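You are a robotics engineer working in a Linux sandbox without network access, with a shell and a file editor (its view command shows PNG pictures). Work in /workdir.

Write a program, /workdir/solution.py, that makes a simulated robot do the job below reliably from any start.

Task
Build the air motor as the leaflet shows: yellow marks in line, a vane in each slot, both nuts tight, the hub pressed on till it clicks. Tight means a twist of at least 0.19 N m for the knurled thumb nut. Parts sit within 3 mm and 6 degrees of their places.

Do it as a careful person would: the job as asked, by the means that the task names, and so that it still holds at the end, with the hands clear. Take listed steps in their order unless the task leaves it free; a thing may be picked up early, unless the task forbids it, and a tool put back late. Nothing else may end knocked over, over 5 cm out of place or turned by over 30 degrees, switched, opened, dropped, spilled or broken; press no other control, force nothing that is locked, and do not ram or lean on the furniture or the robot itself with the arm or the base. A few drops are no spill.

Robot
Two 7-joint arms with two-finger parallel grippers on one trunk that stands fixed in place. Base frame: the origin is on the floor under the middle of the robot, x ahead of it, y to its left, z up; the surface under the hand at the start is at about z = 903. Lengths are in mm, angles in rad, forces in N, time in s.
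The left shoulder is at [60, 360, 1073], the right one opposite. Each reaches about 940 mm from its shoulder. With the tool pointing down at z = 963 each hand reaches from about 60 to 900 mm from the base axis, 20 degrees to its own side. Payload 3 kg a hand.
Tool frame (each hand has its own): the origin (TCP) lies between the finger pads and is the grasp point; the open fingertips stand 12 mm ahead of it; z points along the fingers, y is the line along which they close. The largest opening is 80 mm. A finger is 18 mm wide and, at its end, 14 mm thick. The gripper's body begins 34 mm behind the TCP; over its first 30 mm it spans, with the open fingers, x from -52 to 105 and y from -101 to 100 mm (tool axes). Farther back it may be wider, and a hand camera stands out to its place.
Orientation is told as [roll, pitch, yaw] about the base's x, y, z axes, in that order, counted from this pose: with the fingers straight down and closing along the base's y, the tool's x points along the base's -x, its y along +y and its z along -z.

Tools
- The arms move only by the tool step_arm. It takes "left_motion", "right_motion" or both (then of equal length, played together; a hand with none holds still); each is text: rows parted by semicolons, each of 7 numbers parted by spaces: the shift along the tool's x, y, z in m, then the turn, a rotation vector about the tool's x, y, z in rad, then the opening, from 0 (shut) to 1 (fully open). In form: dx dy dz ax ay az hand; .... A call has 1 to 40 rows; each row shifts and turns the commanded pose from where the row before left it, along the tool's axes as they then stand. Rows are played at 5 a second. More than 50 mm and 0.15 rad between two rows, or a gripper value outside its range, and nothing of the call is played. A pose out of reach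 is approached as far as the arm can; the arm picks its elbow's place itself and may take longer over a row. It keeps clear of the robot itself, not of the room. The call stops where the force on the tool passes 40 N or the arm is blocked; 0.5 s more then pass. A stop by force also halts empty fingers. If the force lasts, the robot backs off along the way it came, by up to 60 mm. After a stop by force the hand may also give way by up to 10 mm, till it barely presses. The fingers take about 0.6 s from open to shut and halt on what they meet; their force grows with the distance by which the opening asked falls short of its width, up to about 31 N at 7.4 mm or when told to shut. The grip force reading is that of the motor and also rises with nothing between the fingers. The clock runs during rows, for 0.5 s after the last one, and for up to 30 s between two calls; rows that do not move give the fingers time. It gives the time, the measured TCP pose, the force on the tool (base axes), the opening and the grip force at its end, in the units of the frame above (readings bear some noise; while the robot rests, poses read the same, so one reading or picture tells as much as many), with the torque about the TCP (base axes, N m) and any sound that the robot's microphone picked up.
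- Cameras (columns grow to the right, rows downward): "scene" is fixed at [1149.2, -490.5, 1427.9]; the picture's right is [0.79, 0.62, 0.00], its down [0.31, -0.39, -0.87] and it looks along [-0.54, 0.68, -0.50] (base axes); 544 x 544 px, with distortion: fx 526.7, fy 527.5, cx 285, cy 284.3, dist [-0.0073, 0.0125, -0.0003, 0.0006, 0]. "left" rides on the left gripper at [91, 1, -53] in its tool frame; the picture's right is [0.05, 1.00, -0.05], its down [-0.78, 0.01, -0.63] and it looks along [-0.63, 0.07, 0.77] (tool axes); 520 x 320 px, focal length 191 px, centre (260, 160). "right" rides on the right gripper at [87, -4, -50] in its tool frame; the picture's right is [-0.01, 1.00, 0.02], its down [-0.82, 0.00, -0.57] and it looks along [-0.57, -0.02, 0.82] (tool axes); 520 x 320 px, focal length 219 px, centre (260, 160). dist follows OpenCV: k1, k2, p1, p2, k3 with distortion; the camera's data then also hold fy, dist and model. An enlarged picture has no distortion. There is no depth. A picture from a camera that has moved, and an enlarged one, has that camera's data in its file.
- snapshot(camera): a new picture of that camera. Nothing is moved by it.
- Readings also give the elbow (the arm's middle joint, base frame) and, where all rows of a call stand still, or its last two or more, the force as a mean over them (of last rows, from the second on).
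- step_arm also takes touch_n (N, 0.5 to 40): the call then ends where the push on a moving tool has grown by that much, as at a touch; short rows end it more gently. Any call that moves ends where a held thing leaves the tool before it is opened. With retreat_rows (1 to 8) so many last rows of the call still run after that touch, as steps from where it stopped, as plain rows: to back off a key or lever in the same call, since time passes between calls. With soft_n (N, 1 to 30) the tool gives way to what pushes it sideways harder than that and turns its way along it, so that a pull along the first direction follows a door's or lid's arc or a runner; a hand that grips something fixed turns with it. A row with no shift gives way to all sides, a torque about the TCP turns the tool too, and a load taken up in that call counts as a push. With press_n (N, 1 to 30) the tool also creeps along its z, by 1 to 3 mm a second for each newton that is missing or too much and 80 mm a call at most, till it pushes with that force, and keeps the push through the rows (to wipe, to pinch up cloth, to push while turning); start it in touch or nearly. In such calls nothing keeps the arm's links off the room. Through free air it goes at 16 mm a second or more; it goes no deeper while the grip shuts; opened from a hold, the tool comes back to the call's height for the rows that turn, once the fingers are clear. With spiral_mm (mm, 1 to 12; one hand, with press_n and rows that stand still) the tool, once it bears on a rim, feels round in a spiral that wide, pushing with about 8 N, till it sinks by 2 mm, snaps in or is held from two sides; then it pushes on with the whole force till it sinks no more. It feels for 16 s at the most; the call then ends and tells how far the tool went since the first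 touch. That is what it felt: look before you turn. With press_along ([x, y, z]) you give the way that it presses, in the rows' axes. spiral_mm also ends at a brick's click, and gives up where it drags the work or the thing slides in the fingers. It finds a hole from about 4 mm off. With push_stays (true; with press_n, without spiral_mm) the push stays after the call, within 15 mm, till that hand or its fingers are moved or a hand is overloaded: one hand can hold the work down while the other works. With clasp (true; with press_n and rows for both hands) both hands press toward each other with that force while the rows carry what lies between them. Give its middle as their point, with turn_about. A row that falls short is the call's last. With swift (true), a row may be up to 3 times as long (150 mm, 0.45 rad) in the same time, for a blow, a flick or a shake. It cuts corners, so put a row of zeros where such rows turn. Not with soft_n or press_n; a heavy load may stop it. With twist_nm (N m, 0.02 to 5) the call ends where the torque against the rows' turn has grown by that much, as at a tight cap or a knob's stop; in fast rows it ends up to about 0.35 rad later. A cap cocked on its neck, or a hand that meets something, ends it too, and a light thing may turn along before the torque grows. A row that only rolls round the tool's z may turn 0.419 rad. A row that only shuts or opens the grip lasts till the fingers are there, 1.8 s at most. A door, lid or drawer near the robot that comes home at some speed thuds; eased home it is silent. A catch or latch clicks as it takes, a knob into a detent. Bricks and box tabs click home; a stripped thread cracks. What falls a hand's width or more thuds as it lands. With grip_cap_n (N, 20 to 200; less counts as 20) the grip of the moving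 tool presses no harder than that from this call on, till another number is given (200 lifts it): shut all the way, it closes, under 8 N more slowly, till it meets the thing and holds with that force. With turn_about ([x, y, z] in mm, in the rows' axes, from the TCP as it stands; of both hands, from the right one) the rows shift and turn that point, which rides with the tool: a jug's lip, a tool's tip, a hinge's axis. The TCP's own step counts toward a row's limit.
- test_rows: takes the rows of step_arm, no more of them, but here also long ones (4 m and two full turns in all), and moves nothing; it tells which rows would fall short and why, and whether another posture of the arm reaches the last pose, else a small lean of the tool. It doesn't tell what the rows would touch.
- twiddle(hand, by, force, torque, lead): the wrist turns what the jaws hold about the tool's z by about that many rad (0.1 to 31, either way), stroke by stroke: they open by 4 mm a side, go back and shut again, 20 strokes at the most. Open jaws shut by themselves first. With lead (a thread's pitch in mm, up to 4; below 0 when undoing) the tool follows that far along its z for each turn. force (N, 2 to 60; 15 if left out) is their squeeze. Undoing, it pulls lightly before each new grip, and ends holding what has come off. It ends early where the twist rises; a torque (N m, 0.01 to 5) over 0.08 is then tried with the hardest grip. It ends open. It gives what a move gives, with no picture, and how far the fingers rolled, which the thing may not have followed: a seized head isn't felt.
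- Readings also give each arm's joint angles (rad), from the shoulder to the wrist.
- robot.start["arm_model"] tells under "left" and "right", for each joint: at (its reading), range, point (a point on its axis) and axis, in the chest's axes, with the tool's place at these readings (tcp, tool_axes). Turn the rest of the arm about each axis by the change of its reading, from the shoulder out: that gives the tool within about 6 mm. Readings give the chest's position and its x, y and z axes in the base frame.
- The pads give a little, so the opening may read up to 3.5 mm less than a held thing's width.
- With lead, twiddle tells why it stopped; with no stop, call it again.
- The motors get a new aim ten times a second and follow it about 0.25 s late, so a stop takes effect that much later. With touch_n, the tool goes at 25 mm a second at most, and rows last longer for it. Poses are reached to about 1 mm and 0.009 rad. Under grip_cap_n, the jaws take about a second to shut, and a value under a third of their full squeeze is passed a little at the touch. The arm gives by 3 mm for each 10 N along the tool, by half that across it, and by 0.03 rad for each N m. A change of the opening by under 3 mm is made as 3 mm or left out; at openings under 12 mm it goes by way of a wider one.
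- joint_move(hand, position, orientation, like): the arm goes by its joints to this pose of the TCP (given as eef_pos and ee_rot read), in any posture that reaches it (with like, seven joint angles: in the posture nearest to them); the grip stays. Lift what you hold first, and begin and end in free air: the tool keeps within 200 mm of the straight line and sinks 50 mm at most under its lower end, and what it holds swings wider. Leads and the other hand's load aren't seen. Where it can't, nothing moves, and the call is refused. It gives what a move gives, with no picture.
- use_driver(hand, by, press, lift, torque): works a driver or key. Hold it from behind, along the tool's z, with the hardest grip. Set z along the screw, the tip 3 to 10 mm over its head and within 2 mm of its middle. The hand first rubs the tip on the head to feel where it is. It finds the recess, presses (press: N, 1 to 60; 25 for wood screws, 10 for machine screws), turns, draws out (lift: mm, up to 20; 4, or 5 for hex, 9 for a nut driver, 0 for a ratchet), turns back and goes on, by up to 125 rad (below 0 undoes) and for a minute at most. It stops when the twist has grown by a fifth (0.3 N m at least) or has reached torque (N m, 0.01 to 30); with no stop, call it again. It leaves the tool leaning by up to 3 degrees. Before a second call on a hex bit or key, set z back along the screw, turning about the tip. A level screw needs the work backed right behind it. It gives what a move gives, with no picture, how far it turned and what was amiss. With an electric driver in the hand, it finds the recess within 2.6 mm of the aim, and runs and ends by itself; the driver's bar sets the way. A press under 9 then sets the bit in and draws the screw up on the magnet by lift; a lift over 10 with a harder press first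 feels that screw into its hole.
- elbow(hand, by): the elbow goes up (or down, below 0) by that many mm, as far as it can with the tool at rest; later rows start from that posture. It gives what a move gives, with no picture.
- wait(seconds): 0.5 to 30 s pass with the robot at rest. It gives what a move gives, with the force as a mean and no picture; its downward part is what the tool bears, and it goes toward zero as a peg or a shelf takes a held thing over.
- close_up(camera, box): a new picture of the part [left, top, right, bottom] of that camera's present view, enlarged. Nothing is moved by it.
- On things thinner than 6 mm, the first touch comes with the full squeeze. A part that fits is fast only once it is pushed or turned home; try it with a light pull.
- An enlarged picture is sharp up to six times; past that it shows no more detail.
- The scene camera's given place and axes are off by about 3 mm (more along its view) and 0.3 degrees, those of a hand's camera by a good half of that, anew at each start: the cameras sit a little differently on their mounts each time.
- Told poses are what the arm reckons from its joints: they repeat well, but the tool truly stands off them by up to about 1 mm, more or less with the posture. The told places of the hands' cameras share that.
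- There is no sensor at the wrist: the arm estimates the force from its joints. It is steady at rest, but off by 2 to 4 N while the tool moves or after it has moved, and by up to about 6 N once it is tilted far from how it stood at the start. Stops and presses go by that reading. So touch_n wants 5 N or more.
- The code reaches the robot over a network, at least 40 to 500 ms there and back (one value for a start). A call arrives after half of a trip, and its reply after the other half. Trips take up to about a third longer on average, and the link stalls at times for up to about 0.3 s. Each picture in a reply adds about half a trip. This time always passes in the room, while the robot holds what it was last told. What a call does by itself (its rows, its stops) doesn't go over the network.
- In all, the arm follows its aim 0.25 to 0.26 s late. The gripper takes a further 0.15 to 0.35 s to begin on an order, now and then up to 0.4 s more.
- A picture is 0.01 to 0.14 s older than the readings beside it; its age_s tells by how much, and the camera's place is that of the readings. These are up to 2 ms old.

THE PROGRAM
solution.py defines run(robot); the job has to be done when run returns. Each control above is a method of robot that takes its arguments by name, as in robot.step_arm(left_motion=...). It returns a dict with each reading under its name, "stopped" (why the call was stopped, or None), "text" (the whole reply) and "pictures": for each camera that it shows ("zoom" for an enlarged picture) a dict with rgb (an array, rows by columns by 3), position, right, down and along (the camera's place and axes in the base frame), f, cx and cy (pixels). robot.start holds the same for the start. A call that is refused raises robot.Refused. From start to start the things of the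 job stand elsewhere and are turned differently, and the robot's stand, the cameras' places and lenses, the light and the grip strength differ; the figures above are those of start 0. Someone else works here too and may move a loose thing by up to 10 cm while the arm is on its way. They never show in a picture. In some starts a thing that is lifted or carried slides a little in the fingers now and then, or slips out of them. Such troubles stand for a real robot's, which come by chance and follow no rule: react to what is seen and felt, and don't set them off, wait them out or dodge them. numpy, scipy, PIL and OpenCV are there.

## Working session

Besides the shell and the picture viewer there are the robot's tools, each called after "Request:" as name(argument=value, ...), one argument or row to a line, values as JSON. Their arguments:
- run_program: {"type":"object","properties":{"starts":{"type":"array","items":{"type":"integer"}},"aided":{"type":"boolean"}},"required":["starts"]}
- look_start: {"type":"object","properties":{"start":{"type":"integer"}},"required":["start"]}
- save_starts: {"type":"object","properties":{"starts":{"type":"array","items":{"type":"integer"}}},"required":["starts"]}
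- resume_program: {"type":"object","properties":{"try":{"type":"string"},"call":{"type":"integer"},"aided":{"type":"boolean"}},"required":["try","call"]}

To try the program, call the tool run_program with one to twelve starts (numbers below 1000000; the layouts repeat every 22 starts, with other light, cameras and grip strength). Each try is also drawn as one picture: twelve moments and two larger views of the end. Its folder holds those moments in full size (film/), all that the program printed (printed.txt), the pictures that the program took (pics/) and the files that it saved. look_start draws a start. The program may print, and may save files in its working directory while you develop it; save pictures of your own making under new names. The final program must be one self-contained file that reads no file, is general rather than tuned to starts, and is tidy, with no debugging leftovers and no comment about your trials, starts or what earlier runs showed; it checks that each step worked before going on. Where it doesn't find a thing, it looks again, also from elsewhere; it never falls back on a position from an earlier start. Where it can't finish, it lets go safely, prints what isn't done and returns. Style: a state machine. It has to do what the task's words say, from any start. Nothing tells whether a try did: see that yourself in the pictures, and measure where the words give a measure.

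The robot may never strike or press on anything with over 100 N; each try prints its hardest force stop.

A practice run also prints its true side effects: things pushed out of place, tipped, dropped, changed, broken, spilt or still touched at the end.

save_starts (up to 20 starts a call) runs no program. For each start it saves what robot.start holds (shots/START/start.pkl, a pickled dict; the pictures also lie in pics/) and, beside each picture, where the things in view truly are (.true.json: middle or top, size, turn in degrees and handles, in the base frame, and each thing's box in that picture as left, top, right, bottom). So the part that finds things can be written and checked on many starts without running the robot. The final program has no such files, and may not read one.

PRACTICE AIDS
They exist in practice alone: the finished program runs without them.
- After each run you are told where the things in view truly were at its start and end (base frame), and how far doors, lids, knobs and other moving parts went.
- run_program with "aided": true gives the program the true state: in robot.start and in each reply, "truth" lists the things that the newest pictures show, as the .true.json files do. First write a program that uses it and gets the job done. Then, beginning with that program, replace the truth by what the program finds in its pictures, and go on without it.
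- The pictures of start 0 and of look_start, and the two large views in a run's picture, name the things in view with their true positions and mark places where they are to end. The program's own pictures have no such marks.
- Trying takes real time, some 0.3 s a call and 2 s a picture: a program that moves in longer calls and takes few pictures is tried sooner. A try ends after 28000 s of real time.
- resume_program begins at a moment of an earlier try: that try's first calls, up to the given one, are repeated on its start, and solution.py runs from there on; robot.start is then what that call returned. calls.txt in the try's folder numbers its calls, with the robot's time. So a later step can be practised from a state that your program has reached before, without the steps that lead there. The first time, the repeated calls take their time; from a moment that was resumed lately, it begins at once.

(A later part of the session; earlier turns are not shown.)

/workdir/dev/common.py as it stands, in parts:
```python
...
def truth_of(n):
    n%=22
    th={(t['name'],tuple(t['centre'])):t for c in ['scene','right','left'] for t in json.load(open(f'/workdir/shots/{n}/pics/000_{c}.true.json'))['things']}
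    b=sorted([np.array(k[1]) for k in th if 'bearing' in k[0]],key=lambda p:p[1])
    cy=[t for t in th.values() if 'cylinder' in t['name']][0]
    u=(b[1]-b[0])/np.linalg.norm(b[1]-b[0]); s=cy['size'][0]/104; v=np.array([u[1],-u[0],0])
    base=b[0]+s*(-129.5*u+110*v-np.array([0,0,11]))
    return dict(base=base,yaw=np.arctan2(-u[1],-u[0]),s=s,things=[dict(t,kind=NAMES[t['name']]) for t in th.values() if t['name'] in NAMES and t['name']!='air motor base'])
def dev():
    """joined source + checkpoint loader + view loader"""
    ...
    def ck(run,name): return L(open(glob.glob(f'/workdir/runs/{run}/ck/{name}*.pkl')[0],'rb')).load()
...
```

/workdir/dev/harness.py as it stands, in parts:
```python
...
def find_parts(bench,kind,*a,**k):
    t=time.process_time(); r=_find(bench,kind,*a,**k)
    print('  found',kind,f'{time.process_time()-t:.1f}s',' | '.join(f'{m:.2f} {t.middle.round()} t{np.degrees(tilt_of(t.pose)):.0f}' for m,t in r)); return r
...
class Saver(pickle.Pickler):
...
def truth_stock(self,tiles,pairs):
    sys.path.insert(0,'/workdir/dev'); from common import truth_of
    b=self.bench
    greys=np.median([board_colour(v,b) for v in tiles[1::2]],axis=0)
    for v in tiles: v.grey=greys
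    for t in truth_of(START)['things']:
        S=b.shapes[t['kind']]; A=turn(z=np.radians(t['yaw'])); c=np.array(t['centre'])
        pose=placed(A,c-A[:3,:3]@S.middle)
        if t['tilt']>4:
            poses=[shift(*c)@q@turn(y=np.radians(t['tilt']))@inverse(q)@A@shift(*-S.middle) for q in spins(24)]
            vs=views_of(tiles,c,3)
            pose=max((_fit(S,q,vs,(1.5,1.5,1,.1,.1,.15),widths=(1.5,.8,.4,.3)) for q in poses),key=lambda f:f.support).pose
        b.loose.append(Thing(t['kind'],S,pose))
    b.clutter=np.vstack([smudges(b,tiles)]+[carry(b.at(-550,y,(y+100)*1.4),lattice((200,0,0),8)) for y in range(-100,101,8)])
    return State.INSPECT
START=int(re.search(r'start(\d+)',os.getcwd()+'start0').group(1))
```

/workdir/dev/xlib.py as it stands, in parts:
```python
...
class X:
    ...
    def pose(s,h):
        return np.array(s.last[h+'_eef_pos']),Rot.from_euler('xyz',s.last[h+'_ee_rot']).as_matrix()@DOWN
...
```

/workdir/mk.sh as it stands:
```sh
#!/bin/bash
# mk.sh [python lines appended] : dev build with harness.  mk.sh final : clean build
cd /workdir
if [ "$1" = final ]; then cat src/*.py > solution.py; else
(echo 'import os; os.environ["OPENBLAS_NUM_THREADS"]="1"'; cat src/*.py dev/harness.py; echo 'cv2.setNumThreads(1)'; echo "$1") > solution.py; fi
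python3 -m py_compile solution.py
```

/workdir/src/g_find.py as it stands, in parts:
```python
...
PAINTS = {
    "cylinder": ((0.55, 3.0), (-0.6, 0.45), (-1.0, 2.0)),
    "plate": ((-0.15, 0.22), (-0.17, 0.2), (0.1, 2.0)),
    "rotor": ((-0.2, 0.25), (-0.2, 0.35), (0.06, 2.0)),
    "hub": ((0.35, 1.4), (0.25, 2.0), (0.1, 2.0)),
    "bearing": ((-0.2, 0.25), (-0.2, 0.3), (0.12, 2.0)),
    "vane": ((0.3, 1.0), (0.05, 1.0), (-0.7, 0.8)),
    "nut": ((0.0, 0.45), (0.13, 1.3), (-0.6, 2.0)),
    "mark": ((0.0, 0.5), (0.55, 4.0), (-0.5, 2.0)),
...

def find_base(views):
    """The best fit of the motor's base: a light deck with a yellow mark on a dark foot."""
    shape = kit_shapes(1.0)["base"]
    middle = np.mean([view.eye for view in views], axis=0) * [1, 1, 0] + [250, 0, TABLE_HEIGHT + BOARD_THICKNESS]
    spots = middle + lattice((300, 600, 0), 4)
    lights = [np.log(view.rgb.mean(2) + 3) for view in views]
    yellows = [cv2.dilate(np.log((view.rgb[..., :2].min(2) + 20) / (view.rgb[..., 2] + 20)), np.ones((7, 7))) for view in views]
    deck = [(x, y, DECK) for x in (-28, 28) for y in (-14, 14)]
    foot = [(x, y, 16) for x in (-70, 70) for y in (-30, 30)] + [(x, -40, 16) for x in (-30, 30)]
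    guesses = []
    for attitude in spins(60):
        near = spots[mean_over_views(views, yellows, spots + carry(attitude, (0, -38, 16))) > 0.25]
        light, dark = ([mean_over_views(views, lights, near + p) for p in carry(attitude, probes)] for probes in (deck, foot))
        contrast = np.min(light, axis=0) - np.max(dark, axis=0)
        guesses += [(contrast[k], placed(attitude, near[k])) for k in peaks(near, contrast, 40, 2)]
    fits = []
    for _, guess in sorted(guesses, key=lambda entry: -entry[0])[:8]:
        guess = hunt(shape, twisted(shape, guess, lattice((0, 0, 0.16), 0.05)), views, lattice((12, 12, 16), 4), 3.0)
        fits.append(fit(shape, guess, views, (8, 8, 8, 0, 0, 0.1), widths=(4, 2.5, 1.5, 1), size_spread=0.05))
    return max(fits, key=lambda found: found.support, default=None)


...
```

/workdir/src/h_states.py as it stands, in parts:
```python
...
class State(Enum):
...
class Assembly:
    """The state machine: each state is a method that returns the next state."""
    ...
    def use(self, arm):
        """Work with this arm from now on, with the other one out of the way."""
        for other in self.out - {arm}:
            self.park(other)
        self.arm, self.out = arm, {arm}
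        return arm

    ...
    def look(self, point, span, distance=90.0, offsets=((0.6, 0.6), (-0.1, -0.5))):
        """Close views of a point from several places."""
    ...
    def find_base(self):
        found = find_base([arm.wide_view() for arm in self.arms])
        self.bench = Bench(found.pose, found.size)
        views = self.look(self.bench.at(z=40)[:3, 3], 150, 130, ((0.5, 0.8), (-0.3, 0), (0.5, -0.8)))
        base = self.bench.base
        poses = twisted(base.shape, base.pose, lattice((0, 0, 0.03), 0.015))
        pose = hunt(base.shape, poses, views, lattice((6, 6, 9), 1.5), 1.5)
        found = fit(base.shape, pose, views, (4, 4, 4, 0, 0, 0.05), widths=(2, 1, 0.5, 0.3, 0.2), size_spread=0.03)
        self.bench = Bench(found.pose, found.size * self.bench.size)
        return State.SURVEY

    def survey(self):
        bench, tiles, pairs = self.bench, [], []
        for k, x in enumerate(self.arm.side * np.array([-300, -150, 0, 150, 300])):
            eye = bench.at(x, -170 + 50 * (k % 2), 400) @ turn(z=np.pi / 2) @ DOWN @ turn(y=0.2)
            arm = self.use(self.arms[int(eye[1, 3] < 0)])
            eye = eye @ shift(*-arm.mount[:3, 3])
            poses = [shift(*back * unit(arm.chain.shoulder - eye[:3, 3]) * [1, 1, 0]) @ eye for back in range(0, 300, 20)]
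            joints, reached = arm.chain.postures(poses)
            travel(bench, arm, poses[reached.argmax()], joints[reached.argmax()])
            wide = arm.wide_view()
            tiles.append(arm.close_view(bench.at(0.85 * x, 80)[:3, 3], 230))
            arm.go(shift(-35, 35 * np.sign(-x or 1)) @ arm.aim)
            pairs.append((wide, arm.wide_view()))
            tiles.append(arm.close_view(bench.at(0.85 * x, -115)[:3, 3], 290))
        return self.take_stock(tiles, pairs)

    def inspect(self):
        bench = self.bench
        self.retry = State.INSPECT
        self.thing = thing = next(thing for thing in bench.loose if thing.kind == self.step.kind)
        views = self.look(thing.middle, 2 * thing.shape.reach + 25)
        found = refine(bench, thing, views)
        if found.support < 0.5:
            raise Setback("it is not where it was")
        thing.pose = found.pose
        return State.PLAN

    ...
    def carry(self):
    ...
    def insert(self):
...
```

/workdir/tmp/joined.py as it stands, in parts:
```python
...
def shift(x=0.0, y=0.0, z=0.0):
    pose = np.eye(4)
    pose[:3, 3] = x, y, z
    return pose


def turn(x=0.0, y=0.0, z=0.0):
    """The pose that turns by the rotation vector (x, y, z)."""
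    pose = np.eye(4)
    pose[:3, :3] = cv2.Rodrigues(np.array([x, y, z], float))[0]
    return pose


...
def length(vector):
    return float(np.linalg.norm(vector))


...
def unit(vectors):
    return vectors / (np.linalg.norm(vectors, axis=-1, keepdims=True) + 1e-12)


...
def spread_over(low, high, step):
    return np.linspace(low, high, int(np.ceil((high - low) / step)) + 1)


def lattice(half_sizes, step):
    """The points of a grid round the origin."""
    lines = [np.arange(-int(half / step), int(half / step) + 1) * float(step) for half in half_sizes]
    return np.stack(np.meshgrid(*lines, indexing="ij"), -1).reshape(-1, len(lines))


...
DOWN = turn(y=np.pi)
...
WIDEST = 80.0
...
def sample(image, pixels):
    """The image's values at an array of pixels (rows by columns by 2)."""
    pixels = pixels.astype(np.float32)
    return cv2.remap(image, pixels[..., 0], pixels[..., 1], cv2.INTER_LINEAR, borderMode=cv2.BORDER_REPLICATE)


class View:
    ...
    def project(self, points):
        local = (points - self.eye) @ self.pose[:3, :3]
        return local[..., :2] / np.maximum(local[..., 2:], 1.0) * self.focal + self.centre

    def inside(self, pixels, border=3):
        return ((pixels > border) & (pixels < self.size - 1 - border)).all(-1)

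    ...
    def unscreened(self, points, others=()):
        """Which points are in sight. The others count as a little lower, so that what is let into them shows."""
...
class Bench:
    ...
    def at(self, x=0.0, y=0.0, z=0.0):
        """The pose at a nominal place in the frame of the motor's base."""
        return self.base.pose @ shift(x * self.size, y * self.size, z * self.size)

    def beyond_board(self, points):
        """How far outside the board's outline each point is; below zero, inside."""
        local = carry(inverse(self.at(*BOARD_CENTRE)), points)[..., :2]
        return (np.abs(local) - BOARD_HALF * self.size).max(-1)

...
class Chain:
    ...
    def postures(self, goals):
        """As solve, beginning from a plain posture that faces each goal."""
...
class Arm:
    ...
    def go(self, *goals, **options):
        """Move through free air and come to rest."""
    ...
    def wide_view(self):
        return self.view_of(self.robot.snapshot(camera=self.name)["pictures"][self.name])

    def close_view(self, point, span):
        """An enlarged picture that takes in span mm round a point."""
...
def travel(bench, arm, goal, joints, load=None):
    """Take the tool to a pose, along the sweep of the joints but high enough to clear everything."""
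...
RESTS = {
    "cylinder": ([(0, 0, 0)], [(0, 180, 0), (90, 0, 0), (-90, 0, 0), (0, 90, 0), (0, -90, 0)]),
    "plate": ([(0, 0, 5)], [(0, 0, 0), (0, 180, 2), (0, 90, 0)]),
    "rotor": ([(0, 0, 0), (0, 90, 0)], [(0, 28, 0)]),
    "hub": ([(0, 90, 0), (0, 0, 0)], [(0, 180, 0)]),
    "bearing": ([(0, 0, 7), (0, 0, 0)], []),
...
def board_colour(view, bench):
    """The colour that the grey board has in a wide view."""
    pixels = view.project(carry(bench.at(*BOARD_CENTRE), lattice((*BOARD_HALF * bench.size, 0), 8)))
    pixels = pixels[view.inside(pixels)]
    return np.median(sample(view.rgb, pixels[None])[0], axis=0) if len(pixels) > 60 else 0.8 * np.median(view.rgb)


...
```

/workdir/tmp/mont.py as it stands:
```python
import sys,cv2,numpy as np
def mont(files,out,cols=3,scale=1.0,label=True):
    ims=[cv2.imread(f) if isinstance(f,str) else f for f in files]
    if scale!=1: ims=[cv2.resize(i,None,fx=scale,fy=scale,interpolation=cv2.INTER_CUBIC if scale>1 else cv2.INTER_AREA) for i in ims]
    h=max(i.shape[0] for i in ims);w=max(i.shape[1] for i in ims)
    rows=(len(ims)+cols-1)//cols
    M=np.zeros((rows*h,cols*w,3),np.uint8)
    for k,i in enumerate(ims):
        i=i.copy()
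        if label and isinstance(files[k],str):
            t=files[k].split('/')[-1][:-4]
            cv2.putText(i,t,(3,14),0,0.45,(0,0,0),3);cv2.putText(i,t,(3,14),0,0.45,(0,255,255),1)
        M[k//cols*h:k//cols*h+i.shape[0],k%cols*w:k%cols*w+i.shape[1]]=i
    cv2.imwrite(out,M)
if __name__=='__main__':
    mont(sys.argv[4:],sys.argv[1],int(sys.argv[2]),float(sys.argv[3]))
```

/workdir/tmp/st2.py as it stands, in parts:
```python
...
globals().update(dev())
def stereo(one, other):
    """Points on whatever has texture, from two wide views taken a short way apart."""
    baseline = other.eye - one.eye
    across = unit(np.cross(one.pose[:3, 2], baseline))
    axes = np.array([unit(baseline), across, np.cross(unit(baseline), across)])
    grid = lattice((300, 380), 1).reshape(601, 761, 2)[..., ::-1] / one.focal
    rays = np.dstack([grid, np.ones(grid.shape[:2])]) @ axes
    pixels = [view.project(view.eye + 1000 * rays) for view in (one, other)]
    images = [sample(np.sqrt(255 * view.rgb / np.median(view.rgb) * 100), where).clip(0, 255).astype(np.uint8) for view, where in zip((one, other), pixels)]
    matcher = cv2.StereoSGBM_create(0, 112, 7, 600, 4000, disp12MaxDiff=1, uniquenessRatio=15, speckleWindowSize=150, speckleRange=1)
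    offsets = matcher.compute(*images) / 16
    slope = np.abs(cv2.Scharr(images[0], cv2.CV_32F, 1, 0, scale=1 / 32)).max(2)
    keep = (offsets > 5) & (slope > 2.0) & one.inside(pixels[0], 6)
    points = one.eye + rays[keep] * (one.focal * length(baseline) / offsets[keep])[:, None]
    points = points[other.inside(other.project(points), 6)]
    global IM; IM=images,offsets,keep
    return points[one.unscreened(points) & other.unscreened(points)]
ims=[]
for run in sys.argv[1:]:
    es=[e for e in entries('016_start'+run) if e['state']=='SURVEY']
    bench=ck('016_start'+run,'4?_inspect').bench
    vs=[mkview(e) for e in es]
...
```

View /workdir/tmp/m.png

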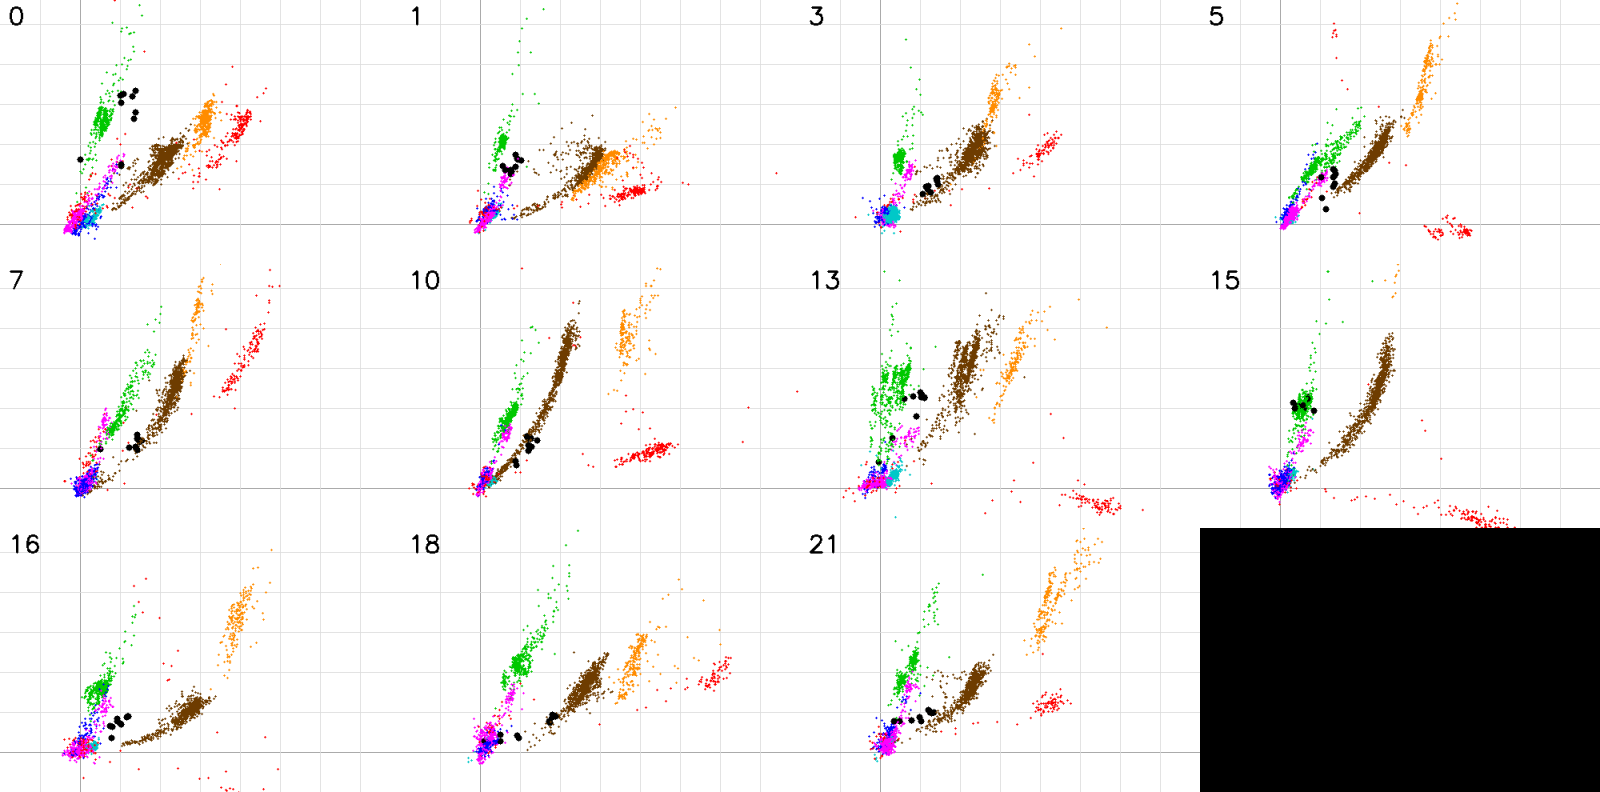

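```bash
cd /workdir && python3 - <<'EOF'
import re
p='src/g_find.py'; s=open(p).read()
s=s.replace('''    "cylinder": ((0.55, 3.0), (-0.6, 0.45), (-1.0, 2.0)),''','''    "cylinder": ((0.5, 4.0), (-0.9, 1.6), (-1.0, 2.0)),''')
s=s.replace('''    "hub": ((0.35, 1.4), (0.25, 2.0), (0.1, 2.0)),''','''    "hub": ((0.38, 1.6), (0.08, 4.0), (-0.4, 2.0)),''')
s=s.replace('''    "vane": ((0.3, 1.0), (0.05, 1.0), (-0.7, 0.8)),''','''    "vane": ((0.27, 0.9), (0.03, 1.3), (-0.8, 0.8)),''')
s=s.replace('''    "nut": ((0.0, 0.45), (0.13, 1.3), (-0.6, 2.0)),''','''    "nut": ((-0.06, 0.45), (0.15, 1.5), (-0.8, 2.0)),''')
s=s.replace('''def find_base(views):''','''def stereo(one, other):
    """Points on whatever has texture, from two wide views taken a short way apart."""
    baseline = other.eye - one.eye
    across = unit(np.cross(one.pose[:3, 2], baseline))
    grid = lattice((300, 380), 1).reshape(601, 761, 2) / one.focal
    rays = grid @ [across, unit(baseline)] + np.cross(unit(baseline), across)
    pixels = [view.project(view.eye + 1000 * rays) for view in (one, other)]
    images = [sample(160 * np.sqrt(view.rgb / np.median(view.rgb)), where).clip(0, 255).astype(np.uint8)
              for view, where in zip((one, other), pixels)]
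    matcher = cv2.StereoSGBM_create(0, 112, 7, 600, 4000, disp12MaxDiff=1, uniquenessRatio=15,
                                    speckleWindowSize=150, speckleRange=1)
    parallax = matcher.compute(*images) / 16
    textured = np.abs(cv2.Scharr(images[0], cv2.CV_32F, 1, 0, scale=1 / 32)).max(2) > 2
    keep = (parallax > 5) & textured & one.inside(pixels[0], 6)
    points = one.eye + rays[keep] * (one.focal * length(baseline) / parallax[keep])[:, None]
    points = points[other.inside(other.project(points), 6) & one.unscreened(points) & other.unscreened(points)]
    cells, counts = np.unique(np.rint(points / 5), axis=0, return_counts=True)
    return 5 * cells[counts > 1]


def find_base(views):''')
open(p,'w').write(s)
p='src/h_states.py'; s=open(p).read()
a=s.index('    def survey(self):'); b=s.index('    def inspect(self):')
s=s[:a]+'''    def overlook(self, eye):
        """Bring the camera of the nearer arm as close as can be to a pose high above the bench."""
        arm = self.use(self.arms[int(eye[1, 3] < 0)])
        tool = eye @ turn(z=np.pi / 2) @ DOWN @ turn(y=0.2) @ shift(*-arm.mount[:3, 3])
        inward = unit(arm.chain.shoulder - tool[:3, 3]) * [1, 1, 0]
        poses = [shift(*back * inward) @ tool for back in range(0, 400, 20)]
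        joints, reached = arm.chain.postures(poses)
        arm.opening = WIDEST
        travel(self.bench, arm, poses[reached.argmax()], joints[reached.argmax()])
        return arm

    def survey(self):
        """Look over an area from a row of places."""
        (centre, (wide, deep)), tiles, cloud = self.area, [], []
        for k, x in enumerate(self.arm.side * spread_over(40 - wide, wide - 40, 125)[::-1]):
            arm = self.overlook(centre @ shift(-x, -160 + 50 * (k % 2), 385))
            first = arm.wide_view()
            tiles += [arm.close_view(carry(centre, (-x, y, 0)), 175) for y in spread_over(80 - deep, deep - 80, 145)]
            arm.go(shift(-35, -35 * np.sign(x or 1)) @ arm.aim)
            cloud.append(stereo(first, arm.wide_view()))
        return self.take_stock(tiles, np.vstack(cloud))

'''+s[b:]
s=s.replace('''        return State.SURVEY

    def overlook''','''        self.area = self.bench.at(0, -10), (340, 220)
        return State.SURVEY

    def overlook''')
open(p,'w').write(s)
EOF
python3 - <<'EOF'
import sys; sys.path.insert(0,'/workdir/dev')
from common import *
globals().update(dev())
b=ck('016_start7','*_survey').bench; print(b.base.pose)
EOF
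./mk.sh "Assembly.take_stock=lambda *a: State.END"
```

```text
[[  -0.05    1.      0.    753.9 ]
 [  -1.     -0.05    0.   -183.91]
 [   0.     -0.      1.    905.88]
 [   0.      0.      0.      1.  ]]
```

```bash
cd /workdir && python3 - <<'EOF'
p='src/h_states.py'; s=open(p).read()
s=s.replace("enumerate(self.arm.side * spread_over(40 - wide, wide - 40, 125)[::-1])","enumerate(self.arm.side * spread_over(40 - wide, wide - 40, 125))")
s=s.replace("centre @ shift(-x, -160","centre @ shift(x, -160").replace("carry(centre, (-x, y, 0))","carry(centre, (x, y, 0))")
open(p,'w').write(s)
EOF
cat > tmp/exp_leads.py <<'EOF'
def stock(self,tiles,cloud):
    sys.path.insert(0,'/workdir/dev'); from common import truth_of
    b=self.bench; T=truth_of(START)
    grey=np.median([board_colour(v,b) for v in tiles[::3]],axis=0)
    for v in tiles: v.grey=grey
    truth_stock(self,[tiles[0]]+tiles[::3]+tiles,None)
    for v in tiles: v.grey=grey
    b.clutter=cloud[(cloud[:,2]>b.board_top+45)&(b.beyond_board(cloud)>5)&(cloud[:,2]<b.board_top+290)]
    leads=[(t.kind,t.middle) for t in b.loose if t.kind not in('plate',)][::1]
    true=b.loose; b.loose=[]
    for kind,count in dict(rotor=1,hub=1,bearing=2,vane=4,nut=2).items():
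        b.loose=[t for t in true if t.kind in('cylinder','plate')]
        F=find_parts(b,kind,RESTS[kind][0],tiles,self.area,count+2)
        leads+=[(kind,th.middle) for m,th in F if m>.3 and all(length(th.middle-t.middle)>20 for t in true if t.kind==kind)][:3]
    b.loose=true
    leads.sort(key=lambda e:-self.arm.side*e[1][1]); self.state=State.INSPECT; out=[]
    for kind,p in leads:
        try:
            self.look(p,2*b.shapes[kind].reach+35); out.append((kind,p,ROBOT.n))
        except Setback as e: print('SETBACK',kind,p,e)
    pickle.dump(out,open('leads.pkl','wb')); Saver(open(f'ck/{ROBOT.n}_end.pkl','wb')).dump(self)
    return State.END
Assembly.take_stock=stock
EOF
sed -i 's/greys=np.median(\[board_colour(v,b) for v in tiles\[1::2\]\],axis=0)/greys=np.median([board_colour(v,b)*np.ones(3) for v in tiles[1::2]],axis=0)/' dev/harness.py
sed -i 's/board_colour(v,b) for v in tiles\[::3\]/board_colour(v,b)*np.ones(3) for v in tiles[::3]/' tmp/exp_leads.py
./mk.sh "$(cat tmp/exp_leads.py)"
```

```text
(no output)
```

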